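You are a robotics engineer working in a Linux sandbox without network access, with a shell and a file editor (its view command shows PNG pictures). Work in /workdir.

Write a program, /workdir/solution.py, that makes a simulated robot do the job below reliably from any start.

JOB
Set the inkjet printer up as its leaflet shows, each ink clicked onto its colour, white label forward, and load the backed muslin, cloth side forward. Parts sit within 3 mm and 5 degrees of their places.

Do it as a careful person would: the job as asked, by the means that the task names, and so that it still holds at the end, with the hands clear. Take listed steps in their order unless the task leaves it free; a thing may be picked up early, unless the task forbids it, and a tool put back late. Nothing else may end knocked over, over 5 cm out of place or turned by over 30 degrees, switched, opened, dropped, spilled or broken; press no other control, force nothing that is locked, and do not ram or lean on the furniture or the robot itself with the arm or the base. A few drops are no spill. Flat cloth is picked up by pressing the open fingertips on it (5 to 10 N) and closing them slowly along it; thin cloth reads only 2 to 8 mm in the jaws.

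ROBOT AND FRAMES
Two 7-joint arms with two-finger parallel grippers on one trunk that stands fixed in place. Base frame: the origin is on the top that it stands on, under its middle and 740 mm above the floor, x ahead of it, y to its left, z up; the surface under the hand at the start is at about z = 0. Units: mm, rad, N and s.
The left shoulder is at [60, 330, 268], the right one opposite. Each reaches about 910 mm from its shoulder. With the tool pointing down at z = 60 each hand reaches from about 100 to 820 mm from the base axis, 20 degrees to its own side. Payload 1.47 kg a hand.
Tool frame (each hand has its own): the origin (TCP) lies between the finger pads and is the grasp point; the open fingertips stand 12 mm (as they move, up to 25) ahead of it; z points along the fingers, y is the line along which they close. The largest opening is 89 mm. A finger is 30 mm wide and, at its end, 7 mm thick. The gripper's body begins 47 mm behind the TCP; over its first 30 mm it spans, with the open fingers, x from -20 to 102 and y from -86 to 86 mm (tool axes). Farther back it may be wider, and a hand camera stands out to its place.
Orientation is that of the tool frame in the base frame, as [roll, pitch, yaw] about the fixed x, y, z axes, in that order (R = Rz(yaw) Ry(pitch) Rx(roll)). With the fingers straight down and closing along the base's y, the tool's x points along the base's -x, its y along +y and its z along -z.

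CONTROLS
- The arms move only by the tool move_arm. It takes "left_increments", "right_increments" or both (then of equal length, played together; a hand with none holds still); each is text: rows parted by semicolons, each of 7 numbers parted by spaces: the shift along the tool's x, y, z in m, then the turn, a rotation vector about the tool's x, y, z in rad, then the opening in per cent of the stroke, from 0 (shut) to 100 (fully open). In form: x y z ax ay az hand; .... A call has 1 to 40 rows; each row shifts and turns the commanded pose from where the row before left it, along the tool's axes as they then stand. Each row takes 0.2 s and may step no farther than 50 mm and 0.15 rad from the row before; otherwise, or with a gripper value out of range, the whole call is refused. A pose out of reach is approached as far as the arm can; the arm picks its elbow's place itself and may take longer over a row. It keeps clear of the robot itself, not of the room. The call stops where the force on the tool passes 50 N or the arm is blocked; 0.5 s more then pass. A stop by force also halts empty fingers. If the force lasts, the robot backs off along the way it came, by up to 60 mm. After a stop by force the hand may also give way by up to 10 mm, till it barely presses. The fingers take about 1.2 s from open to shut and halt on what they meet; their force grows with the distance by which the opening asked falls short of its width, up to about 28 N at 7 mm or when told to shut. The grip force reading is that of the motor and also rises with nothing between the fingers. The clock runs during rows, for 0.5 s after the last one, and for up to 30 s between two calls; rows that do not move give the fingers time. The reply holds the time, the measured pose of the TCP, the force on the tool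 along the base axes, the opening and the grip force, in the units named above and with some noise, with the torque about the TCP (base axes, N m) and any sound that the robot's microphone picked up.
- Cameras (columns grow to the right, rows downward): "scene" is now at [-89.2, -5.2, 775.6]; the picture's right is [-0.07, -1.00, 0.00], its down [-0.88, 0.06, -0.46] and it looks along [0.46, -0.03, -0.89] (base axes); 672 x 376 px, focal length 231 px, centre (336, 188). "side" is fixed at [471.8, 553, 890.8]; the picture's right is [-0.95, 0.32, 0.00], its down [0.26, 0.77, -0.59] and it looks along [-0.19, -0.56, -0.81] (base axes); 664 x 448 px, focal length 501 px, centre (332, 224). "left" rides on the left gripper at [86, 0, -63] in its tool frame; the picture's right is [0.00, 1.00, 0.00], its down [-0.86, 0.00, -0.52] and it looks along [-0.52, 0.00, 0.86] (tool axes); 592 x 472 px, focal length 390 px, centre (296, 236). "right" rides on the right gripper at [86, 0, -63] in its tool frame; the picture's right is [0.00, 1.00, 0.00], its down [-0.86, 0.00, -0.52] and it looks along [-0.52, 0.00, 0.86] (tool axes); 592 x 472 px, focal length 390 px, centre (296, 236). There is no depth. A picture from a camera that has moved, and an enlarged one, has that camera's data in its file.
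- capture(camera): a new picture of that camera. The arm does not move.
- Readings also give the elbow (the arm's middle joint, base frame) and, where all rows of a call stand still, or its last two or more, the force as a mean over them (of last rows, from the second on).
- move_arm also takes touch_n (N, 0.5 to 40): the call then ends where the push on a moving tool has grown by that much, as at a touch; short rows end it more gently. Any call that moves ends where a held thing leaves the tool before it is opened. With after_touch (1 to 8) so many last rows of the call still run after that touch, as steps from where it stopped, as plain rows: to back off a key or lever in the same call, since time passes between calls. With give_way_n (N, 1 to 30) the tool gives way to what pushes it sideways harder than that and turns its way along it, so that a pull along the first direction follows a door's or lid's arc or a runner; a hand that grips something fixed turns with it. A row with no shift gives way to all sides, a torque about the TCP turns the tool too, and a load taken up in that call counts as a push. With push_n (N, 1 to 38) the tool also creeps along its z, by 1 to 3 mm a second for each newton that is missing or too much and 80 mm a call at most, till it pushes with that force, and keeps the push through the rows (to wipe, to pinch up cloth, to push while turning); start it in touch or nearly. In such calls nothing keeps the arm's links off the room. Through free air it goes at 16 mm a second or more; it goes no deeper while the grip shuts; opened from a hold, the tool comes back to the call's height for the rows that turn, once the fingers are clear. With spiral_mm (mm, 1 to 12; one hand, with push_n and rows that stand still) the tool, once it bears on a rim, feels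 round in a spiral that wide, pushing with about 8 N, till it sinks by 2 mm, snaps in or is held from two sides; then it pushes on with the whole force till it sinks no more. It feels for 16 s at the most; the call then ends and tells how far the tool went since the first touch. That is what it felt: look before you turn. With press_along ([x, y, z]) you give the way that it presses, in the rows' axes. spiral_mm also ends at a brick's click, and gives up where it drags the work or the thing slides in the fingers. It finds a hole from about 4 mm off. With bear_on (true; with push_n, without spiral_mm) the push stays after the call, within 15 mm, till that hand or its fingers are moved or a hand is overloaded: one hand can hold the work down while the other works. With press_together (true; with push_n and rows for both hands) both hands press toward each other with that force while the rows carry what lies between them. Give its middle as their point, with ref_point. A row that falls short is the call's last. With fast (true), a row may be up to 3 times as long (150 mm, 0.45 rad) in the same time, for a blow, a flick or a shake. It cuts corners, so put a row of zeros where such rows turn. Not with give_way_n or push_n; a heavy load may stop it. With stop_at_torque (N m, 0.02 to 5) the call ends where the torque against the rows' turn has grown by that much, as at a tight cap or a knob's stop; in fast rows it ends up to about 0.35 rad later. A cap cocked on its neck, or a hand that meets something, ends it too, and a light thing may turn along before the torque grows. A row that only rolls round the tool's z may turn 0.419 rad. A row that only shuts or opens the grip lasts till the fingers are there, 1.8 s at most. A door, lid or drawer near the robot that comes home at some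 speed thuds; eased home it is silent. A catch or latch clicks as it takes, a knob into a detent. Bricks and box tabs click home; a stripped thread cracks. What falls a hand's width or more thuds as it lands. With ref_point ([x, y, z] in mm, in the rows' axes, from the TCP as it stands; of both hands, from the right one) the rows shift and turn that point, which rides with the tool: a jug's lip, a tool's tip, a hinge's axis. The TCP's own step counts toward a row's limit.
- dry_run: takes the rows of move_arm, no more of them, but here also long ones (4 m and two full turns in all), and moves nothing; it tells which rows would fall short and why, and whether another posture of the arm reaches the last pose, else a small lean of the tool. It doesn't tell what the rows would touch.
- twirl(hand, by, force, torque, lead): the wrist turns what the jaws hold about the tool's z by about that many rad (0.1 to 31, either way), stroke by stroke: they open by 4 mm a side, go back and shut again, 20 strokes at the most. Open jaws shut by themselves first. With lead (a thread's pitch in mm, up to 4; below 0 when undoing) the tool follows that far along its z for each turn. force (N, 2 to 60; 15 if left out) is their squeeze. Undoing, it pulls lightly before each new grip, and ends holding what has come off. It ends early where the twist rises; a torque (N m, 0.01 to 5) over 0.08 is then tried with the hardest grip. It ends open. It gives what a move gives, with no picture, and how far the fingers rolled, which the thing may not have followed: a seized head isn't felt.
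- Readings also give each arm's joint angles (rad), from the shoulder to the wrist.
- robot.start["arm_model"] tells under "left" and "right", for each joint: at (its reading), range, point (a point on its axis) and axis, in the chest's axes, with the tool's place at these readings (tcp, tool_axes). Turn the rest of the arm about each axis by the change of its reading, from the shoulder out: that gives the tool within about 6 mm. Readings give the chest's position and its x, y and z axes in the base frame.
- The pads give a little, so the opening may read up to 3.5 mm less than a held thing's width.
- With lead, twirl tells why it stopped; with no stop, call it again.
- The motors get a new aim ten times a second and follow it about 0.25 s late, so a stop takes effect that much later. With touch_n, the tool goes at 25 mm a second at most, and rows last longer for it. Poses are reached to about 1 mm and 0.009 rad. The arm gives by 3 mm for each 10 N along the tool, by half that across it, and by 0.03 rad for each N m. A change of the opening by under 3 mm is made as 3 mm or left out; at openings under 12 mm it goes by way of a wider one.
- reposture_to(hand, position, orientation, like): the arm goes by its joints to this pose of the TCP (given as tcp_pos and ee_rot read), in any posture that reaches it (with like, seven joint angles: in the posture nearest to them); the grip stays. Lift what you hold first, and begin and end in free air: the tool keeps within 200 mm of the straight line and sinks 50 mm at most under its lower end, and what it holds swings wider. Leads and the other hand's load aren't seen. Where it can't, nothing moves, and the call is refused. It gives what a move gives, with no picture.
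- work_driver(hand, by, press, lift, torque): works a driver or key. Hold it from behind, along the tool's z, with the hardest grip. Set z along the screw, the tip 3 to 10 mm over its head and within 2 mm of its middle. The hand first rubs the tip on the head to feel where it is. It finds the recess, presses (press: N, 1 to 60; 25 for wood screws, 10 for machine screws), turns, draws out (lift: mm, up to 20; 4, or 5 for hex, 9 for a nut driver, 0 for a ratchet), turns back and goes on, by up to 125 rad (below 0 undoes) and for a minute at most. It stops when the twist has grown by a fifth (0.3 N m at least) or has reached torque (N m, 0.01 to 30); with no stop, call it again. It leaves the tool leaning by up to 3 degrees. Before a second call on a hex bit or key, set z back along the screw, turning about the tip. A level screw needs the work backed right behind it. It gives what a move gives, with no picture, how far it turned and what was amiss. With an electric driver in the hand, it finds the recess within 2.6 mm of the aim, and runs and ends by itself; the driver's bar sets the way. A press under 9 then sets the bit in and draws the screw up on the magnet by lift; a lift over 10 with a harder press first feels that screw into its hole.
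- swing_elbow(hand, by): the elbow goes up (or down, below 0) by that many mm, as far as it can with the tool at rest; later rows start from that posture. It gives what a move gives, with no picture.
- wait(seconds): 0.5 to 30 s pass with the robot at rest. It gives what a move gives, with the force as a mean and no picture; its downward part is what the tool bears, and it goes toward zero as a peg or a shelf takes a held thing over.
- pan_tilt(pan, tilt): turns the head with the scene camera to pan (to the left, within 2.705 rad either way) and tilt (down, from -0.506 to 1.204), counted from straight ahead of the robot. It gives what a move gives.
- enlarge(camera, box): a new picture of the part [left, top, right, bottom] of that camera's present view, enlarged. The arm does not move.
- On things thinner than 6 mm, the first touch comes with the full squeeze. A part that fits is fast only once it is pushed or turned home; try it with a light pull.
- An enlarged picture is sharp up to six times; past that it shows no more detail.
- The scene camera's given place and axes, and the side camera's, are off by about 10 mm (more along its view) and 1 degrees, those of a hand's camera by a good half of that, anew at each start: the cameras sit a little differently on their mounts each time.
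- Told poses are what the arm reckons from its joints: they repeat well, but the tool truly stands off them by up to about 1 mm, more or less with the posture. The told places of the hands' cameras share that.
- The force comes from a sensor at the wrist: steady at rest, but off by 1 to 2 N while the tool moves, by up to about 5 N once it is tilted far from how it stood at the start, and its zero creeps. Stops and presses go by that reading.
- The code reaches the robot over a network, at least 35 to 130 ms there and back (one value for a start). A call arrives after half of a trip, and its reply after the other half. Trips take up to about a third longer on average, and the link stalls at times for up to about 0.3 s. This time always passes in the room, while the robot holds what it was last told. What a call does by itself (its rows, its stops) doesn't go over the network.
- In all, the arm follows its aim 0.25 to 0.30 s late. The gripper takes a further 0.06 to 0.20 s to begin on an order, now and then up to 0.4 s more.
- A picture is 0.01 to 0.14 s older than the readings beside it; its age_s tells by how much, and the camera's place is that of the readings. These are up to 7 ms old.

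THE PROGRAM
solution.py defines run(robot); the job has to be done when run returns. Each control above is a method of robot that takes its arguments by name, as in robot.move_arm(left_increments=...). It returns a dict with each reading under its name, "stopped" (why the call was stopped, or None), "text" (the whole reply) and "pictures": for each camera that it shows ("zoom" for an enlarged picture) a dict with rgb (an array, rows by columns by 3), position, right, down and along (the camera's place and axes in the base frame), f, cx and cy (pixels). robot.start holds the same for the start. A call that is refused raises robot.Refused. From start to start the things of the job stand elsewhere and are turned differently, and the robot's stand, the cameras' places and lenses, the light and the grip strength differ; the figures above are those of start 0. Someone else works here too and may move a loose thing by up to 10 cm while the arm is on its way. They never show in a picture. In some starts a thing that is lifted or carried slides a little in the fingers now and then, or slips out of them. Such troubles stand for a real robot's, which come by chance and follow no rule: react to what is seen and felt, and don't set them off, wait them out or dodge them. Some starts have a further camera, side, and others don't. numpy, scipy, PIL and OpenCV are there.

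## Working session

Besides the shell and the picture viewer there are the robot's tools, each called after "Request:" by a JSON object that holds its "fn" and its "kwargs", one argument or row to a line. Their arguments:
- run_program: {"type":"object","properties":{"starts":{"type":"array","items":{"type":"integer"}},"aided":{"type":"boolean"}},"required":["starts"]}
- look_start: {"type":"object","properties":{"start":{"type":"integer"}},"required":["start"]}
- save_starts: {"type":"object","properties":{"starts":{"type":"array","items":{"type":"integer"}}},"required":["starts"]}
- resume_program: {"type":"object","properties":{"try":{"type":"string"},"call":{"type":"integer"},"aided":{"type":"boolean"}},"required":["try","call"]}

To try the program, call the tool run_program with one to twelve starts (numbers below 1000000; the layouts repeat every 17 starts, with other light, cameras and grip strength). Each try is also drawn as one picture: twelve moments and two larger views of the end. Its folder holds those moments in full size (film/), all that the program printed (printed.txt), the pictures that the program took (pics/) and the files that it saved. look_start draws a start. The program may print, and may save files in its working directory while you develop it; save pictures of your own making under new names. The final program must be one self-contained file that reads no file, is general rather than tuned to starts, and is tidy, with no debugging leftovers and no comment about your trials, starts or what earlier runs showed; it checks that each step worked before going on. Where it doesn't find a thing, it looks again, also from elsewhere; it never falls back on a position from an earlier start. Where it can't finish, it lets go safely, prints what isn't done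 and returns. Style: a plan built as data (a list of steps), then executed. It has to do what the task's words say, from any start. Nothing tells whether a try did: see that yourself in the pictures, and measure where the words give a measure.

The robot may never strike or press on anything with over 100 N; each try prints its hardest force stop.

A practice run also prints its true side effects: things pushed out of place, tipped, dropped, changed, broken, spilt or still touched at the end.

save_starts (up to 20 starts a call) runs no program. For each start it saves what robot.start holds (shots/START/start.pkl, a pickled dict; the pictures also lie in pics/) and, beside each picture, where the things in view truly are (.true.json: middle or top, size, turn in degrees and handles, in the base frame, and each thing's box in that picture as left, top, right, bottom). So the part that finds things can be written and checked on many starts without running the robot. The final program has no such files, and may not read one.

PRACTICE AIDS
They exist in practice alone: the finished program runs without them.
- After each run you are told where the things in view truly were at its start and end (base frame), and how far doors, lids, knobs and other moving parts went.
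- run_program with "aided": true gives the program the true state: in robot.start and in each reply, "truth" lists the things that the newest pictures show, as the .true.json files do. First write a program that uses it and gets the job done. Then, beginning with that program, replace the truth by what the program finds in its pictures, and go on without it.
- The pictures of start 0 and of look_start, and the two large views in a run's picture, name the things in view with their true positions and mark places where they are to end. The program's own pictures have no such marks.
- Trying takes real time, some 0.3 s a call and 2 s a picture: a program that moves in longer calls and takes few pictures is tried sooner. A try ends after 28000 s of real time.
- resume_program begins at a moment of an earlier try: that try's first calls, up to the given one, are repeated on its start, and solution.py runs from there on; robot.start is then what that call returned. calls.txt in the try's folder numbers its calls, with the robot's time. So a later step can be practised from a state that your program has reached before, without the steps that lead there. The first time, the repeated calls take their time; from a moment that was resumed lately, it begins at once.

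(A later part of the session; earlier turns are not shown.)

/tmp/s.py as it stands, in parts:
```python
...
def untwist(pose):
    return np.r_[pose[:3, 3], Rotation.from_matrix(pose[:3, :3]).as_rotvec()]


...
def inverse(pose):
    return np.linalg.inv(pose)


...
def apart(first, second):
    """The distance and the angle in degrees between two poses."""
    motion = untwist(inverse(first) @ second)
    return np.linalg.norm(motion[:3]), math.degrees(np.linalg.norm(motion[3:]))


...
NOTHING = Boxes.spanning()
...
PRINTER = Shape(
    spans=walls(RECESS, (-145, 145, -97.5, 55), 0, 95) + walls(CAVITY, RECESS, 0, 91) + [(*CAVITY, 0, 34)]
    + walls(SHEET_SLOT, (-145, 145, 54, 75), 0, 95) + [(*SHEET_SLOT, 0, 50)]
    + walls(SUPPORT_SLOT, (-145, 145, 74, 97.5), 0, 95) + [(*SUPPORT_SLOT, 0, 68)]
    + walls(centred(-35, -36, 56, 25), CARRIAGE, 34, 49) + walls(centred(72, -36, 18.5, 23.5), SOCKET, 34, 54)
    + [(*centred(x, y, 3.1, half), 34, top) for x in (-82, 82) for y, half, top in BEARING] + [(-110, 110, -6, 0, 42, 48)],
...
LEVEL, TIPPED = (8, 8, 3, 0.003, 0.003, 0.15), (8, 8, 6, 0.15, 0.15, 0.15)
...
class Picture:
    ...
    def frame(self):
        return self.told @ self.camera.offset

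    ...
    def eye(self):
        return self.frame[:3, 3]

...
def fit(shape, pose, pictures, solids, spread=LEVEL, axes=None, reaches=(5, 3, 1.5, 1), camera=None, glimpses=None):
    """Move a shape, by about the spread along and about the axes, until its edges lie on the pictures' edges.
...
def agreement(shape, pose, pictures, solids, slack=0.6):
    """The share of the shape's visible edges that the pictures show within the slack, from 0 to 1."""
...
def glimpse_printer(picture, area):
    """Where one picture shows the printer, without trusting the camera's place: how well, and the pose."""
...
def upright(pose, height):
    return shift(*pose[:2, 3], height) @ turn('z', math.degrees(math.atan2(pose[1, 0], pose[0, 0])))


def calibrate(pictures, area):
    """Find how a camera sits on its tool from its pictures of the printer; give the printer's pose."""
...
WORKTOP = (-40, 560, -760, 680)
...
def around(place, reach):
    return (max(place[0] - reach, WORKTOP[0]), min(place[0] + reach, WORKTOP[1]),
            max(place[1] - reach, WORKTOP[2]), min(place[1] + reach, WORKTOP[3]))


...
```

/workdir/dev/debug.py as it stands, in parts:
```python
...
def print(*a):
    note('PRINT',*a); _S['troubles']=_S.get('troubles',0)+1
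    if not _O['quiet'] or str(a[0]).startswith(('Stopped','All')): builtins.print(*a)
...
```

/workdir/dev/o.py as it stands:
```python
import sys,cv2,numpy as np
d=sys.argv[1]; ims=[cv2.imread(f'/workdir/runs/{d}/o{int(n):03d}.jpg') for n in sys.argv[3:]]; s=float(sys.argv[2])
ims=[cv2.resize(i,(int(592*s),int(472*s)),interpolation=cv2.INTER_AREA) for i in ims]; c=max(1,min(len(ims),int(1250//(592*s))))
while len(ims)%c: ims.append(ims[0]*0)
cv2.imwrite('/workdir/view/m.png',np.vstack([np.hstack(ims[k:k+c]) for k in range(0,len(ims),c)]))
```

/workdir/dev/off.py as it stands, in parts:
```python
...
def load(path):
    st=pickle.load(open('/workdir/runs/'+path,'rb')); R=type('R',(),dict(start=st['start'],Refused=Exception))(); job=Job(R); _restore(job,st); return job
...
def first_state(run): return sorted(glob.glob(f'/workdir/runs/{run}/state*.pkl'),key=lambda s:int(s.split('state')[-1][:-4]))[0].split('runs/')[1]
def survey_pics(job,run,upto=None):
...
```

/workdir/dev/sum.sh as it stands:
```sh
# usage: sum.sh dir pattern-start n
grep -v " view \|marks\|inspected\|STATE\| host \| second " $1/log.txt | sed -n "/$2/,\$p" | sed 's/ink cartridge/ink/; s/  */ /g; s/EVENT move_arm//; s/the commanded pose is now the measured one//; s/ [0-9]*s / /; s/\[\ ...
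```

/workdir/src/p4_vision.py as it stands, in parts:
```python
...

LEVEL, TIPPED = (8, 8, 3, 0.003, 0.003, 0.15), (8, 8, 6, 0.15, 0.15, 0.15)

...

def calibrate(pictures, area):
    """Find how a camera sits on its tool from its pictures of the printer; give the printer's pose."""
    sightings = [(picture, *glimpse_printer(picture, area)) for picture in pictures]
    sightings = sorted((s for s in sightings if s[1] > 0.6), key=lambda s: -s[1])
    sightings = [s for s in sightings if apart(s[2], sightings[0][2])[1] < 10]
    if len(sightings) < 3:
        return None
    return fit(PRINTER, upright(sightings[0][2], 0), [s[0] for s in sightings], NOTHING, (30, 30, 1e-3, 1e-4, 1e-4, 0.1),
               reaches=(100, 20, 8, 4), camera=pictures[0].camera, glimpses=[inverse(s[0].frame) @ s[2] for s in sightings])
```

View /workdir/runs/038_start75/film.png

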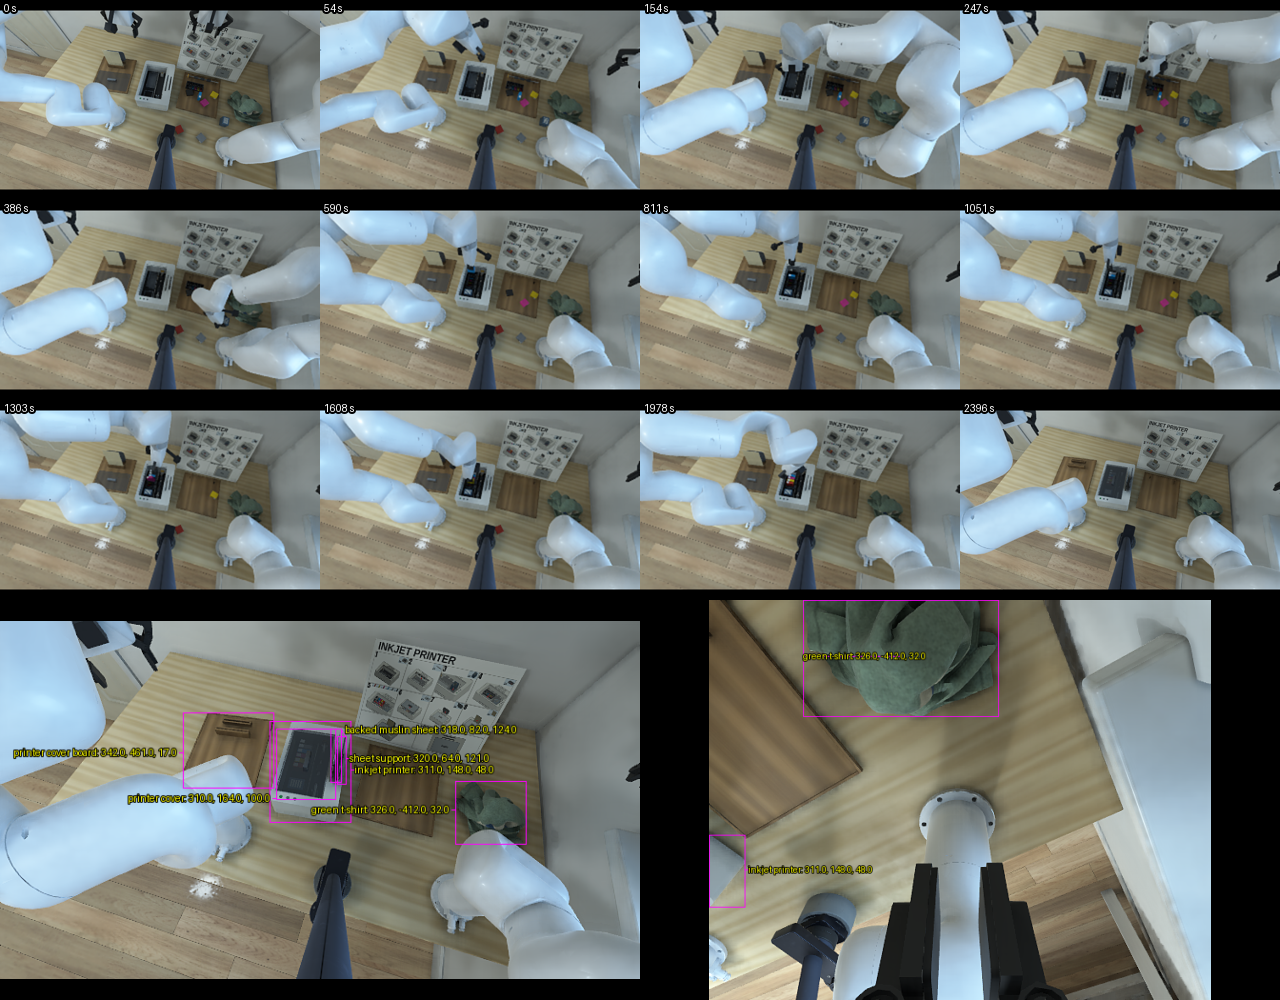

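```bash
cd /workdir && grep -n " stand \|followed" runs/038_start78/log.txt | tail -14 | cut -c1-140; echo; grep " host \|camera\|PRINT\| hold " runs/038_start72/log.txt | cut -c1-150 | head -40
```

```text
4:63 89s stand (320.6,-268.9,0.0|90/0) 0.42 0.70
5:63 89s stand (212.2,-275.1,0.0|91/0) 0.43 0.65
297:908 1378s stand (257.6,-2.6,0.0|166/0) 0.41 0.92
298:908 1378s stand (297.7,24.2,0.0|165/0) 0.55 0.80
299:908 1378s stand (273.8,60.0,0.0|165/0) 0.47 0.80
300:908 1378s stand (236.5,40.0,0.0|166/0) 0.60 0.74
301:908 1378s stand (318.4,90.5,0.0|-20/0) 0.27 0.74
302:908 1378s followed printer (297.7,24.2,0.0|165/0) (266.5,32.1,-0.0|165/0)
364:1130 1712s stand (266.6,32.5,0.0|166/0) 0.82 0.92
365:1130 1712s stand (296.7,24.7,0.0|166/0) 0.58 0.81
366:1130 1712s stand (266.6,32.5,0.0|165/0) 0.82 0.79
367:1130 1712s stand (278.1,76.8,0.0|-15/0) 0.53 0.79
368:1130 1712s stand (236.6,41.1,0.0|-15/0) 0.36 0.74
369:1130 1712s followed printer (266.6,32.5,0.0|166/0) (296.7,24.1,0.0|166/0)

84 160s camera right [-3.3 -2.1 -4.4|0.2 -0.6 0.5]
84 160s camera printer (337.3,-40.4,0.0|-88/0) [-4.2 -1.6 -4.7|0.3 -0.5 0.5] o1 o2 o3 o4
99 181s camera left [-6.7 3.0 4.9|-0.4 1.0 -2.0]
99 181s camera printer (337.2,-40.0,0.0|-88/0) [-6.6 3.6 4.4|-0.2 0.9 -1.2] o5 o6 o7 o8
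199 311s host printer (337.4,-40.0,-0.0|-88/0) 0.82 o34 [0.0 0.2 -0.0|0.0 -0.0 -0.2] 302
199 311s hold feed roller (358.9,-39.7,136.3|-88/0) 0.82 o35 [-0.6 -0.7 -0.3|-0.0 -0.0 0.0]
205 319s host printer (337.3,-40.3,-0.0|-88/0) 0.92 o36 [0.3 -0.1 -0.0|0.0 -0.0 -0.0] 178
205 319s hold feed roller (359.5,-39.9,86.8|-88/0) 0.77 o37 [0.5 -0.2 0.1|0.0 0.0 -0.1]
240 366s host printer (337.3,-40.6,-0.0|-88/0) 0.83 o41 [0.3 0.0 -0.0|-0.0 0.0 0.0] 162
240 366s hold waste pad (303.3,-115.0,126.9|-87/1) 0.81 o42 [1.5 -1.0 -0.4|-0.0 0.6 -0.0]
246 373s host printer (337.3,-40.2,-0.0|-88/0) 0.79 o43 [-0.4 0.0 -0.0|-0.0 0.0 -0.0] 123
246 373s hold waste pad (303.7,-113.7,83.1|-88/0) 0.82 o44 [-0.2 0.1 0.1|-0.0 -0.1 -0.0]
286 432s host printer (336.4,-39.4,-0.0|-88/0) 0.27 o48 [-0.8 -0.8 -0.0|0.0 0.0 -0.2] 159
286 432s PRINT print head: the printer is no longer where it was
291 438s hold print head (369.0,-288.9,87.9|-89/0) 0.52 o49 [-0.3 -0.6 0.6|-0.0 -0.3 0.1]
345 515s host printer (338.3,-39.7,-0.0|-88/0) 0.32 o53 [-0.4 1.0 -0.0|0.0 -0.0 0.1] 150
345 515s PRINT print head: the printer is no longer where it was
402 600s host printer (337.2,-40.3,-0.0|-88/0) 0.79 o57 [0.1 -0.1 0.0|0.0 0.0 0.1] 182
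402 600s hold print head (299.0,-6.0,119.4|-87/0) 0.72 o58 [-0.5 -1.0 0.6|-0.0 -0.1 0.0]
408 608s host printer (337.4,-40.3,-0.0|-88/0) 0.68 o59 [0.0 0.2 0.0|-0.0 0.0 -0.1] 69
408 608s hold print head (299.7,-6.5,67.5|-87/0) 0.72 o60 [-0.2 -0.1 0.0|-0.0 0.0 0.0]
445 660s host printer (337.7,-40.8,-0.0|-86/0) 0.80 o64 [0.4 0.3 0.0|0.0 0.0 1.5] 327
445 660s hold ink cartridge (300.0,0.9,143.4|-88/0) 0.58 o65 [1.2 -0.0 0.3|0.0 -0.0 0.0]
451 667s host printer (338.3,-40.5,-0.0|-86/0) 0.64 o66 [-0.2 0.6 0.0|0.0 0.0 0.1] 180
451 667s hold ink cartridge (300.2,-0.4,86.9|-86/0) 0.60 o67 [0.7 0.0 0.4|-0.1 0.0 0.0]
499 745s hold ink cartridge (349.4,-265.3,82.9|-79/90) 0.75 o71 [-0.1 -0.1 -0.4|0.0 -0.0 0.2]
534 792s hold ink cartridge (349.6,-265.7,96.3|-60/0) 0.75 o75 [0.5 -1.0 0.5|0.0 0.1 0.0]
568 838s PRINT black ink: the ink cartridge slipped out of the fingers
623 914s host printer (338.9,-41.0,-0.0|-86/0) 0.62 o82 [0.6 0.6 -0.0|0.0 -0.0 0.1] 160
623 914s hold ink cartridge (297.7,37.4,143.8|-86/0) 0.41 o83 [-0.6 -0.1 0.7|-0.1 -0.0 -0.0]
629 920s host printer (338.6,-41.5,-0.0|-86/0) 0.55 o84 [0.4 -0.3 0.0|-0.0 0.0 -0.0] 131
629 920s hold ink cartridge (297.9,37.1,86.4|-86/1) 0.45 o85 [-0.7 -0.0 0.3|0.4 0.0 -0.0]
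657 950s host printer (338.9,-41.1,-0.0|-86/0) 0.60 o86 [-0.3 0.3 -0.0|0.0 0.0 0.0] 162
662 956s host printer (337.3,-41.0,-0.2|-88/0) 0.78 o87 [-0.2 -1.6 -0.2|0.0 0.0 -1.4] 455
662 956s hold ink cartridge (295.6,37.3,141.0|-86/0) 0.53 o88 o89 [-1.1 -1.3 -2.6|0.0 0.0 0.0]
721 1029s host printer (338.7,-41.2,-0.0|-86/0) 0.57 o90 [0.1 -0.2 -0.0|0.0 -0.0 0.1] 166
726 1035s host printer (337.3,-41.1,-0.1|-88/0) 0.77 o91 [-0.2 -1.5 -0.1|0.0 -0.0 -1.4] 457
726 1035s hold ink cartridge (298.2,37.3,145.0|-86/1) 0.45 o92 o93 [-1.1 0.7 2.1|-0.6 0.0 0.0]
798 1116s PRINT black ink: the black ink does not go into its seat
802 1121s hold ink cartridge (349.2,-268.6,96.0|-58/1) 0.53 o94 [-0.3 0.1 -0.5|0.7 0.0 0.0]
```

```bash
cd /workdir && python3 dev/o.py 038_start72 0.75 5 6 7 8 48 64; for d in runs/038_*; do grep " camera " $d/log.txt | sed 's/ o[0-9]*//g; s/[0-9]* [0-9]*s camera//; s/printer ([^)]*)//' | tr '\n' ' '; echo; done
```

```text
 right [6.7 -1.4 6.6|0.4 0.3 0.3]   [7.1 -1.6 6.4|0.4 0.3 0.3]  left [-1.9 -2.7 -2.3|-0.2 -0.4 -0.2]   [-2.2 -2.8 -2.2|-0.2 -0.3 -0.4] 
 right [-0.8 0.5 -8.9|0.2 0.0 0.4]   [-1.8 0.3 -9.0|0.1 0.2 0.3]  left [1.6 -2.2 5.5|-0.0 0.1 0.2]   [1.5 -1.8 5.6|0.0 0.2 0.2] 
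 right [-5.2 2.8 -3.6|0.4 0.1 -0.6]   [-5.4 2.7 -3.8|0.4 0.1 -0.6]  left [-6.5 -3.5 -1.7|0.2 -0.7 0.1]   [-7.0 -2.8 -1.8|0.3 -0.6 0.1] 
 right [-2.9 1.4 4.0|0.1 -0.5 0.1]   [-2.8 0.1 4.2|-0.1 -0.5 0.2]  left [-1.0 0.1 -6.1|0.2 -0.3 0.5]   [-0.6 0.5 -6.3|0.3 -0.3 0.4] 
 right [-3.3 -2.1 -4.4|0.2 -0.6 0.5]   [-4.2 -1.6 -4.7|0.3 -0.5 0.5]  left [-6.7 3.0 4.9|-0.4 1.0 -2.0]   [-6.6 3.6 4.4|-0.2 0.9 -1.2] 
 right [1.3 1.7 -3.5|-0.9 -0.0 -0.1]   [2.0 2.5 -3.6|-0.8 -0.1 0.1]  left [3.0 1.0 9.2|0.0 0.1 0.1]   [3.1 1.1 9.2|0.1 0.1 0.1] 
 right [-0.4 2.4 7.7|0.2 0.2 0.3]   [-0.4 2.6 7.8|0.2 0.2 0.3]  left [-1.9 -1.7 -7.6|0.1 -0.0 -0.5]   [-1.3 -1.9 -7.6|0.0 -0.1 -0.5] 
 right [-0.9 -5.0 3.1|-0.2 0.6 0.5]   [-0.9 -5.1 3.1|-0.3 0.7 0.5]  left [0.9 5.7 5.5|-0.0 0.4 -0.3]   [0.9 5.1 5.4|-0.1 0.5 -0.3] 
 right [-4.6 -2.7 4.3|-0.1 -0.6 -1.9]   [-2.3 -2.2 4.4|-0.0 -1.0 -1.2]  left [6.1 1.7 -15.3|-0.3 -0.3 0.2]   [6.5 2.1 -15.4|-0.2 -0.4 0.3] 
 right [-4.1 2.0 -5.6|0.2 0.4 -0.4]   [-3.9 2.5 -5.6|0.3 0.4 -0.4]  left [1.2 1.0 9.3|-0.3 0.2 0.6]   [1.4 1.2 9.3|-0.2 0.1 0.6] 
 right [3.2 1.9 -5.1|-0.1 0.3 0.1]   [2.9 2.3 -4.9|-0.1 0.3 -0.0]  left [-0.4 1.9 1.5|0.5 0.1 0.7]   [-0.5 1.9 1.6|0.5 0.1 0.7] 
 right [4.3 0.1 -11.9|0.1 -0.2 -0.4]   [3.4 -0.1 -12.4|0.1 -0.1 -0.3]  left [-0.5 0.5 9.0|0.4 -0.3 -0.6]   [-0.8 1.3 8.6|0.5 -0.2 -0.4] 
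```

View /workdir/view/m.png

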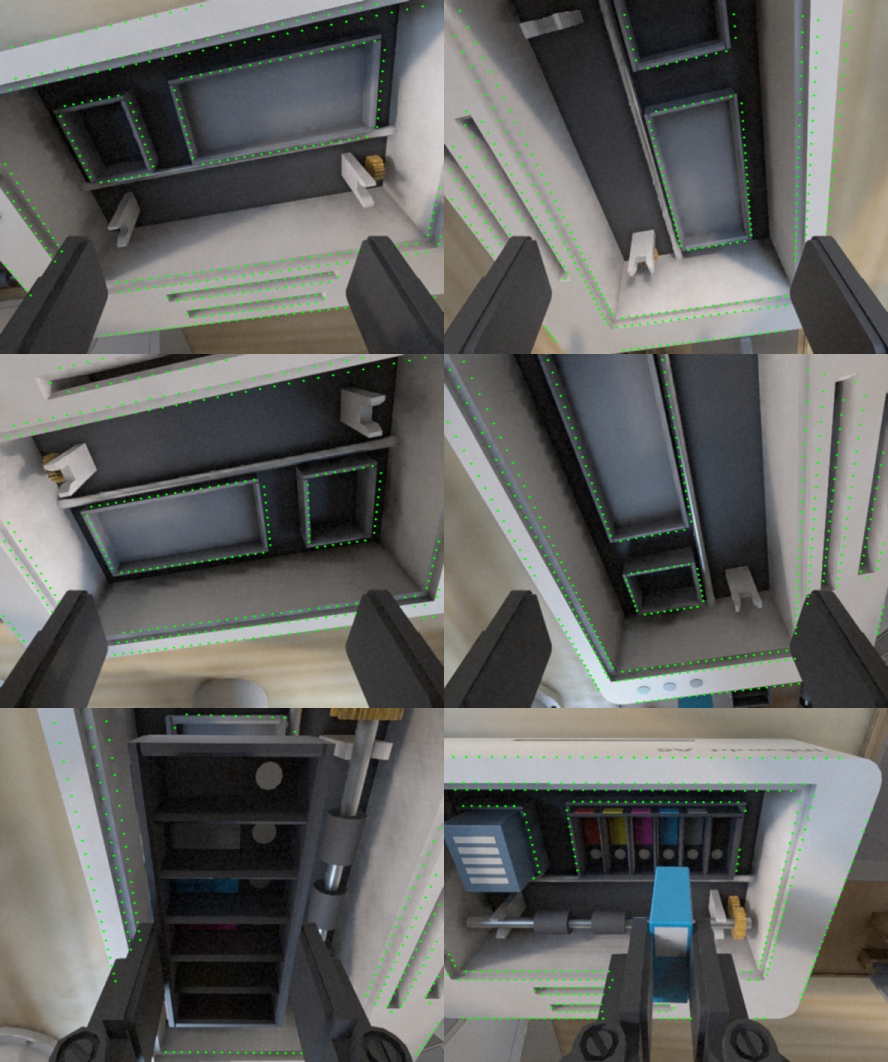

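```bash
cd /workdir && cat > dev/t_cal.py <<'E'
exec(open('/workdir/dev/off.py').read())
np.set_printoptions(suppress=True,precision=2,linewidth=200)
def f6(o): a=untwist(o); return '[%.1f %.1f %.1f|%.2f %.2f %.2f]'%(*a[:3],*np.degrees(a[3:]))
def yaw(p): return math.degrees(math.atan2(p[1,0],p[0,0]))
for run,name in (('038_start72','left'),('038_start76','right')):
    job=load(first_state(run)); P=job.scene.printer.pose; pics=survey_pics(job,run); h=job.hands[name]
    own=[p for p in pics if p.camera is h.camera][:8]; h.camera.offset=np.eye(4)
    print(run,[p.name for p in own],yaw(P))
    for p in own:
        s,pose=glimpse_printer(p,around(P[:3,3],260)); print(p.name,round(s,2),f6(inverse(P)@pose) if pose is not None else None, 'tilt',round(math.degrees(math.acos(-p.frame[2,2]))))
    pose=calibrate(own,around(P[:3,3],260)); print(f6(h.camera.offset),f6(inverse(P)@pose),[round(agreement(PRINTER,pose,[p],NOTHING),2) for p in own])
E
python3 dev/t_cal.py
```

```text
038_start72 ['008_left', '012_left', '015_left', '019_left', '045_left', '049_left', '052_left', '056_left'] -87.62859532220108
008_left 0.0 None tilt 20
012_left 0.29 [-242.1 32.8 -0.7|-0.23 -0.90 -89.26] tilt 20
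015_left 0.35 [-39.5 42.1 -16.3|0.32 -0.57 -4.41] tilt 20
019_left 0.92 [5.3 1.7 3.2|0.26 -0.05 -0.19] tilt 20
045_left 0.73 [1.4 -6.0 1.1|-0.83 0.66 0.51] tilt 20
049_left 0.93 [4.8 1.5 3.5|0.32 -0.03 -0.18] tilt 10
052_left 0.93 [-2.8 5.8 3.0|0.13 0.22 -0.16] tilt 20
056_left 0.97 [-7.2 2.9 0.8|-0.10 0.30 -0.21] tilt 35
[-1.8 3.7 4.5|-0.19 0.07 0.11] [-0.9 -0.4 -0.0|-0.00 0.00 -0.25] [0.0, np.float64(0.71), np.float64(0.78), np.float64(0.91), np.float64(0.88), np.float64(0.92), np.float64(0.92), np.float64(0.95)]
038_start76 ['026_right', '030_right', '033_right', '037_right', '061_right', '064_right', '068_right', '071_right'] -89.14991184853231
026_right 0.25 [255.7 46.3 -16.7|-0.38 -0.36 85.60] tilt 20
030_right 0.28 [49.3 51.8 1.7|-0.45 -1.08 174.56] tilt 20
033_right 0.9 [5.7 10.8 2.8|0.99 -0.54 -1.12] tilt 10
037_right 0.34 [213.1 8.1 -1.9|-2.56 -0.99 88.50] tilt 20
061_right 0.93 [9.5 -2.4 5.2|-0.34 -1.36 -0.89] tilt 20
064_right 0.92 [6.3 8.3 4.7|1.12 -0.63 -1.10] tilt 10
068_right 0.94 [-8.0 6.3 5.1|0.64 1.11 -0.91] tilt 20
071_right 0.68 [-12.1 3.1 -0.3|0.82 0.61 -1.37] tilt 35
[-2.2 -2.2 4.2|-0.02 -1.01 -1.33] [0.1 0.8 -0.0|-0.00 -0.00 0.01] [np.float64(0.4), np.float64(0.78), np.float64(0.9), np.float64(0.77), np.float64(0.93), np.float64(0.92), np.float64(0.93), np.float64(0.86)]
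```

```bash
cd /workdir && cat > /tmp/t.py <<'E'
exec(open('/workdir/dev/t_cal.py').read().split("for run,name")[0])
run,name='038_start72','left'
job=load(first_state(run)); P=job.scene.printer.pose; pics=survey_pics(job,run); h=job.hands[name]
own=[p for p in pics if p.camera is h.camera][:8]; h.camera.offset=np.eye(4)
c=max((glimpse_printer(p,WORKTOP) for p in own[:4]),key=lambda q:q[0])[1][:3,3]
for d in [(0,0),(1,1),(2,-1),(-1,2),(-2,-2)]:
    h.camera.offset=np.eye(4); area=around(c+[*d,0],260)
    g=[glimpse_printer(p,area) for p in own]
    print(d,[(round(s,2),f6(inverse(P)@pose)) for s,pose in g if .6<s<.88])
    pose=calibrate(own,area); print(f6(h.camera.offset),f6(inverse(P)@pose),np.round([agreement(PRINTER,pose,[p],NOTHING) for p in own],2))
E
python3 /tmp/t.py
```

```text
(0, 0) [(np.float64(0.73), '[6.8 2.3 4.6|0.80 1.29 -0.18]'), (np.float64(0.72), '[6.7 -6.9 3.2|-0.64 -0.04 -0.13]'), (np.float64(0.65), '[0.5 3.1 -0.4|-1.22 0.87 -0.34]')]
[-6.7 3.0 4.9|-0.35 0.96 -1.99] [-0.7 -0.6 -0.0|-0.00 0.00 2.00] [0.   0.18 0.22 0.69 0.89 0.9  0.92 0.93]
(1, 1) []
[-1.9 3.8 4.6|-0.19 0.09 0.11] [-0.9 -0.4 -0.0|0.00 0.00 -0.26] [0.   0.7  0.78 0.91 0.88 0.92 0.92 0.95]
(2, -1) [(np.float64(0.76), '[3.9 -7.5 3.9|-1.03 0.34 -0.10]'), (np.float64(0.73), '[2.9 6.4 3.7|0.41 0.15 -0.14]')]
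[-2.0 4.0 4.5|-0.15 0.10 0.12] [-0.9 -0.4 -0.0|0.00 0.00 -0.26] [0.   0.69 0.79 0.91 0.88 0.92 0.91 0.94]
(-1, 2) [(np.float64(0.74), '[4.2 -7.8 4.1|-1.23 0.47 -0.10]')]
[-2.0 3.8 4.6|-0.19 0.10 0.10] [-0.9 -0.4 -0.0|0.00 0.00 -0.24] [0.   0.74 0.8  0.91 0.88 0.92 0.92 0.95]
(-2, -2) [(np.float64(0.76), '[8.5 1.6 3.2|0.22 0.17 -0.19]')]
[-9.5 2.0 5.2|-0.55 1.45 -3.23] [-0.7 -0.8 -0.0|-0.00 0.00 3.32] [0.   0.25 0.28 0.74 0.89 0.9  0.92 0.9 ]
```

```bash
cd /workdir && cat dev/ed.py && cat > /tmp/e.py <<'E'
exec(open('/workdir/dev/ed.py').read())
f=glob.glob('/workdir/src/p4*')[0]; s=open(f).read(); i=s.index('def calibrate(pictures, area)')
s=s[:i]+'''def calibrate(pictures, area):
    """Find how a camera sits on its tool from its pictures of the printer, of which two may mislead; give the printer's pose."""
    camera, before, results = pictures[0].camera, pictures[0].camera.offset, []
    sightings = sorted(((*glimpse_printer(picture, area), picture) for picture in pictures), key=lambda sighting: -sighting[0])
    best = sightings[0][1]
    glimpses = {picture: inverse(picture.frame) @ pose
                for score, pose, picture in sightings[:6] if score > 0.6 and apart(pose, best)[1] < 10}
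    for chosen in itertools.combinations(glimpses, max(3, len(glimpses) - 2)):
        camera.offset = before
        pose = fit(PRINTER, upright(best, 0), chosen, NOTHING, STANDING, reaches=(100, 20, 8, 4), camera=camera,
                   glimpses=[glimpses[picture] for picture in chosen])
        pose = fit(PRINTER, pose, pictures, NOTHING, STANDING, reaches=(4, 2.5, 1.5, 1), camera=camera)
        results.append((agreement(PRINTER, pose, pictures, NOTHING), pose, camera.offset))
    _, pose, camera.offset = max(results, key=lambda result: result[0], default=(0, None, before))
    return pose
'''
s=s.replace("LEVEL, TIPPED = (8, 8, 3, 0.003, 0.003, 0.15), (8, 8, 6, 0.15, 0.15, 0.15)","STANDING, LEVEL, TIPPED = (30, 30, 1e-3, 1e-4, 1e-4, 0.1), (8, 8, 3, 0.003, 0.003, 0.15), (8, 8, 6, 0.15, 0.15, 0.15)")
open(f,'w').write(s)
E
python3 /tmp/e.py; cat > /tmp/t.py <<'E'
exec(open('/workdir/dev/t_cal.py').read().split("for run,name")[0])
for k in map(int,sys.argv[1:]):
  run=f'038_start{k}'; job=load(first_state(run)); P=job.scene.printer.pose; pics=survey_pics(job,run)
  for name,h in job.hands.items():
    own=[p for p in pics if p.camera is h.camera][:8]; was=h.camera.offset; h.camera.offset=np.eye(4)
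    c=max((glimpse_printer(p,WORKTOP) for p in own[:4]),key=lambda q:q[0])[1][:3,3]; out=[]
    for d in [(0,0),(-2,-2)]:
        h.camera.offset=np.eye(4); t0=time.time(); pose=calibrate(own,around(c+[*d,0],260))
        out.append(f6(inverse(was)@h.camera.offset)+f' {yaw(inverse(P)@pose):.2f} {agreement(PRINTER,pose,own,NOTHING):.2f} {time.time()-t0:.0f}s')
    print(k,name[0],*out,flush=True)
E
export OMP_NUM_THREADS=1 OPENBLAS_NUM_THREADS=1; (python3 /tmp/t.py 72 76 68 69 > /tmp/a.txt 2>&1 & python3 /tmp/t.py 78 74 75 79 > /tmp/b.txt 2>&1; wait); cat /tmp/a.txt /tmp/b.txt
```

```text
def sub(f,a,b,n=1):
    import glob; f=glob.glob(f'/workdir/src/p{f}_*')[0] if isinstance(f,int) else f
    s=open(f).read(); assert s.count(a)>=1,(f,a); open(f,'w').write(s.replace(a,b) if n==0 else s.replace(a,b,n))
def between(f,a,b,new):
    import glob; f=glob.glob(f'/workdir/src/p{f}_*')[0] if isinstance(f,int) else f
    s=open(f).read(); i=s.index(a); j=s.index(b,i) if b else len(s); open(f,'w').write(s[:i]+new+s[j:])
72 r [0.7 -0.4 0.2|-0.06 -0.09 -0.05] -0.14 0.93 7s [0.8 -0.5 0.2|-0.08 -0.10 -0.02] -0.18 0.93 9s
72 l [-0.1 -0.6 0.4|-0.12 0.02 -0.78] 2.00 0.77 7s [-2.8 -1.7 0.7|-0.31 0.52 -2.02] 3.32 0.78 9s
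76 r [0.4 -0.4 0.0|-0.06 -0.08 -0.07] -0.02 0.91 8s [-2.4 -0.5 -0.1|-0.09 0.41 -0.70] 0.66 0.77 8s
76 l [-0.5 -0.4 0.1|-0.06 0.04 -0.11] 0.12 0.89 7s [-0.4 -0.4 0.0|-0.06 0.03 -0.11] 0.11 0.89 8s
68 r [-0.3 -0.2 0.3|-0.04 0.03 0.01] -0.05 0.93 8s [-0.4 -0.2 0.1|-0.02 0.06 -0.04] 0.01 0.92 9s
68 l [0.2 0.0 0.0|0.01 -0.03 0.01] -0.02 0.87 8s [0.2 0.0 0.0|0.01 -0.03 0.01] -0.02 0.87 9s
69 r [1.0 0.2 0.1|0.04 -0.16 0.06] -0.07 0.84 8s [0.5 -0.0 0.2|0.00 -0.08 0.00] -0.01 0.85 7s
69 l [0.1 -0.4 -0.1|-0.06 -0.02 0.04] -0.03 0.91 8s [0.4 -0.6 -0.1|-0.09 -0.08 0.02] -0.03 0.91 9s
78 r [-0.0 -0.2 -0.1|-0.04 0.02 -0.02] 0.07 0.88 7s [-0.1 -0.3 -0.1|-0.06 0.03 0.12] -0.06 0.87 7s
78 l [0.1 0.0 -0.1|-0.00 -0.03 -0.01] 0.01 0.90 7s [0.2 0.1 -0.1|0.02 -0.05 0.04] -0.05 0.90 7s
74 r [-0.0 -0.3 -0.1|-0.04 0.00 0.03] -0.12 0.89 7s [-0.1 -0.2 -0.2|-0.02 0.01 0.02] -0.12 0.89 9s
74 l [-0.6 0.1 -0.0|0.02 0.08 -0.06] 0.09 0.92 8s [-1.6 -0.3 0.1|-0.05 0.24 -0.48] 0.54 0.83 8s
75 r [-0.1 0.0 -0.0|0.02 -0.01 0.04] -0.05 0.88 7s [-0.1 0.0 -0.0|0.02 -0.01 0.03] -0.05 0.88 8s
75 l [0.1 0.5 0.1|0.07 -0.04 0.02] -0.03 0.88 8s [0.1 0.5 0.1|0.07 -0.04 0.02] -0.03 0.88 10s
79 r [0.8 0.1 0.4|0.02 -0.09 -0.03] -0.07 0.83 9s [1.1 0.1 0.6|0.01 -0.15 -0.05] -0.05 0.82 6s
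79 l [0.2 -0.8 0.4|-0.13 -0.06 -0.16] 0.14 0.78 7s [-0.7 -1.5 0.4|-0.21 0.07 -0.19] 0.19 0.77 7sTraceback (most recent call last):
  File "/tmp/e.py", line 2, in <module>
    f=glob.glob('/workdir/src/p4*')[0]; s=open(f).read(); i=s.index('def calibrate(pictures, area)')
      ^^^^
NameError: name 'glob' is not defined. Did you forget to import 'glob'?
```

```bash
cd /workdir && sh dev/sum.sh runs/038_start76 "^76[0-9] " 14 150; grep "^79[0-5] " runs/038_start76/moves.txt | cut -c1-170; echo; sh dev/sum.sh runs/038_start77 "^4[89][0-9] " 14 150;  grep "^5\(0[7-9]\|1[0-3]\) " runs/038_start77/moves.txt | cut -c1-170; echo; sh dev/sum.sh runs/038_start74 "^3[12][0-9] " 12 150; echo;  sh dev/sum.sh runs/038_start68 "^31[0-9] " 8 150; grep "^32[3-7] " runs/038_start68/moves.txt | cut -c1-170
```

```text
763 top 8.67 [-0.8, -0.4, 0.0]
764  stopped in row 30 (left hand): the force on the tool changed by as much as was asked; the commanded pose now lies on the row's line, as far along
764 push 0.07 [-1.4, 0.9, 2.4]
766 top -0.03 [-0.8, -0.2, 0.5]
774 advance pink ink [0.89 0.3 0.65] 0.89 1.96 0.03
774 advance yellow ink None 393.94 -51.04 156.66
778 plan plan_regrasp right 7.40 (14.4,-205.4,34.4|124/150) (305.0,-241.5,33.8|-90/120) 
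785 hover ink (17.5,-209.9,10.9|-65/90) 0.66 o110 right [ 0.28 -0.42 -0.87]
795 PRINT yellow ink: the fingers missed the ink
809 stand (268.6,111.7,0.0|-89/0) 0.90 0.93
809 stand (268.8,78.1,0.0|-90/0) 0.44 0.80
809 stand (198.6,110.9,0.0|90/0) 0.42 0.80
809 stand (268.1,142.8,0.0|-89/0) 0.67 0.79
809 stand (269.0,80.6,0.0|-89/0) 0.66 0.74
791 move r 24r [35.2 -0.5 60.2] [ 0. -0. 0.] g56 [('touch_n', 6.0)] -> [13.2, -202.2, 34.2] [3.136, 0.529, 2.156] F[0.6, -1.3, 0.8] gap50.0 q[ 1.92 -0.24 0.11 2.96 -0.06 
792 move r 1r [0. 0. 0.] [0. 0. 0.] g0 -> [13.1, -202.2, 34.2] [3.136, 0.529, 2.156] F[0.5, -1.1, 0.7] gap0.0 q[ 1.92 -0.24 0.11 2.96 -0.06 0.95 -0.09]
793 move r 2r [0. 0. 0.] [0. 0. 0.] g0 -> [13.1, -202.2, 34.2] [3.136, 0.529, 2.156] F[0.5, -1.3, 0.7] gap0.0 q[ 1.92 -0.24 0.11 2.96 -0.06 0.95 -0.09]
794 move r 1r [0. 0. 0.] [0. 0. 0.] g56 -> [13.1, -202.2, 34.2] [3.136, 0.529, 2.156] F[0.6, -1.3, 0.8] gap50.0 q[ 1.92 -0.24 0.11 2.96 -0.06 0.95 -0.09]
795 move r 5r [-35.2 0. -60.5] [0. 0. 0.] g56 -> [12.5, -202.3, 104.0] [3.136, 0.525, 2.156] F[0.6, -1.4, 0.5] gap50.0 q[ 1.96 -0.52 0.08 2.9 -0.04 1.29 -0.12]

482 top 7.77 [0.4, -0.9, 0.3]
483  stopped in row 27 (right hand): the force on the tool passed its limit at 50 N (the readings are from after the stop);  snap
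483 push 0.37 [-0.1, -1.1, 1.2]
485 top 0.37 [0.0, -1.0, 0.9]
495 advance grey ink [0.58 0.6 0.64] 0.95 1.02 0.21
495 advance blue ink [0.27 0.65 0.91] 212.51 -49.00 104.36
499 plan plan_regrasp right 7.57 (306.7,-100.1,32.3|161/180) (395.0,-145.0,32.3|30/180) 
503 hover ink (306.6,-100.2,13.0|166/90) 0.86 o76 right [ 0. 0. -1.]
513 PRINT blue ink: the fingers missed the ink
524 stand (321.6,154.0,0.0|11/0) 0.83 0.92
524 stand (321.6,154.0,0.0|11/0) 0.83 0.81
524 stand (291.0,147.9,0.0|11/0) 0.60 0.78
524 stand (352.1,160.1,0.0|11/0) 0.58 0.76
524 stand (352.2,160.2,0.0|11/0) 0.58 0.73
507 move r 1r [ 0.1 -0.5 -0.4] [ 0. -0. 0.] g54 -> [306.5, -100.8, 103.2] [3.138, 0.0, 2.81] F[0.2, -0.7, 0.1] gap48.5 q[ 0.71 -0.24 0.04 2.69 0.01 0.68 -2.07]
509 move r 24r [ 0.1 0.5 70.8] [ 0. -0. 0.] g54 [('touch_n', 6.0)] -> [305.9, -100.7, 30.9] [-3.134, 0.002, 2.81] F[0.2, -0.7, 0.1] gap48.5 q[ 0.7 0. 0.04 2.73 -0.01 0.42
510 move r 1r [0. 0. 0.] [0. 0. 0.] g0 -> [305.7, -100.9, 30.6] [-3.134, 0.002, 2.81] F[0.2, -0.7, 0.1] gap0.0 q[ 0.7 0. 0.04 2.73 -0.01 0.42 -2.05]
511 move r 2r [0. 0. 0.] [0. 0. 0.] g0 -> [305.8, -100.8, 30.8] [-3.134, 0.002, 2.81] F[0.2, -0.6, 0.1] gap0.0 q[ 0.7 0. 0.04 2.73 -0.01 0.42 -2.05]
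512 move r 1r [0. 0. 0.] [0. 0. 0.] g54 -> [305.8, -101.0, 31.1] [-3.134, 0.002, 2.81] F[0.2, -0.7, 0.0] gap48.5 q[ 0.7 0. 0.04 2.73 -0.01 0.42 -2.05]
513 move r 5r [ -0.1 0. -70. ] [0. 0. 0.] g54 -> [306.7, -100.8, 101.0] [-3.136, 0.002, 2.81] F[0.3, -0.5, 0.1] gap48.5 q[ 0.7 -0.22 0.05 2.68 0.01 0.69 -2.07]

316 advance print head None 1.03 1.63 0.52
316 advance black ink [0.22 0.22 0.23] 309.14 -36.00 4.80
318 plan plan_regrasp right 2.83 (258.0,-409.3,42.3|0/165) (428.8,-67.8,36.3|30/165) 
323 hover ink (253.7,-408.9,26.0|-90/0) 0.85 o54 right [-0.26 -0. -0.97]
337 hold ink (424.2,-68.3,91.2|-60/0) 0.67 o55 [-0.5 -0.1 0.1|0.3 -0.0 -0.0]
343 down ink (426.0,-69.3,26.1|-60/0) 6.14
344 PRINT black ink: the spot was not free
349 hold ink (252.2,-408.9,91.2|-90/2) 0.62 o56 [-0.4 -0.9 -4.9|2.5 -0.0 -0.0]
355 down ink (253.9,-409.4,31.1|-90/0) 5.09
360 hold ink (425.8,-130.3,85.6|-60/2) 0.52 o57 [0.3 -0.3 -4.6|1.5 -0.0 -0.0]
366 down ink (425.4,-130.2,20.0|-60/0) -0.03
382 stand (257.6,-178.2,0.0|-85/0) 0.87 0.92

312 plan plan_seating left 1.09 (368.1,-306.1,42.5|85/180) (288.9,-60.9,73.8|-178/180) 
319 hover print head (368.9,-288.9,17.0|-95/0) 0.60 o51 left [-0. 0. -1.]
327 PRINT print head: the fingers met something on their way to the print head
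341 stand (304.6,-24.3,0.0|2/0) 0.90 0.90
341 stand (306.8,-91.9,0.0|-178/0) 0.49 0.78
341 stand (335.8,-23.2,0.0|2/0) 0.64 0.78
341 stand (273.6,-25.3,0.0|2/0) 0.65 0.77
341 stand (343.5,-91.6,0.0|-176/0) 0.34 0.73
323 move l 1r [ 0.7 0. -0.6] [-0. -0. -0.] g64 -> [367.6, -306.6, 112.6] [3.14, 0.004, 1.485] F[0.3, -0.4, -0.1] gap56.8 q[ 1.13 1.04 -0.01 0.79 0.01 1.31 2.6 ]
325 move l 24r [-0.1 -0.3 70.1] [0. 0. 0.] g64 [('touch_n', 6.0)] -> [369.7, -308.0, 48.2] [3.126, 0.004, 1.489] F[0.7, 0.4, 5.8] gap57.6 q[ 1.13 1.1 -0.02 0.87 0.01 1.17
326 move l 5r [ -0.3 0. -70. ] [0. 0. 0.] g64 -> [367.3, -307.1, 113.0] [3.136, -0.002, 1.487] F[0.2, -0.6, -0.5] gap56.8 q[ 1.13 1.05 -0.02 0.77 0.01 1.32 2.6 ]
327 move l 1r [-0.7 1.4 -5.2] [-0.01 -0.01 -0. ] g64 -> [368.2, -307.9, 118.2] [3.126, 0.005, 1.487] F[0.0, -0.6, 0.2] gap56.8 q[ 1.13 1.03 -0.02 0.79 0.01 1.31 2.61]
```

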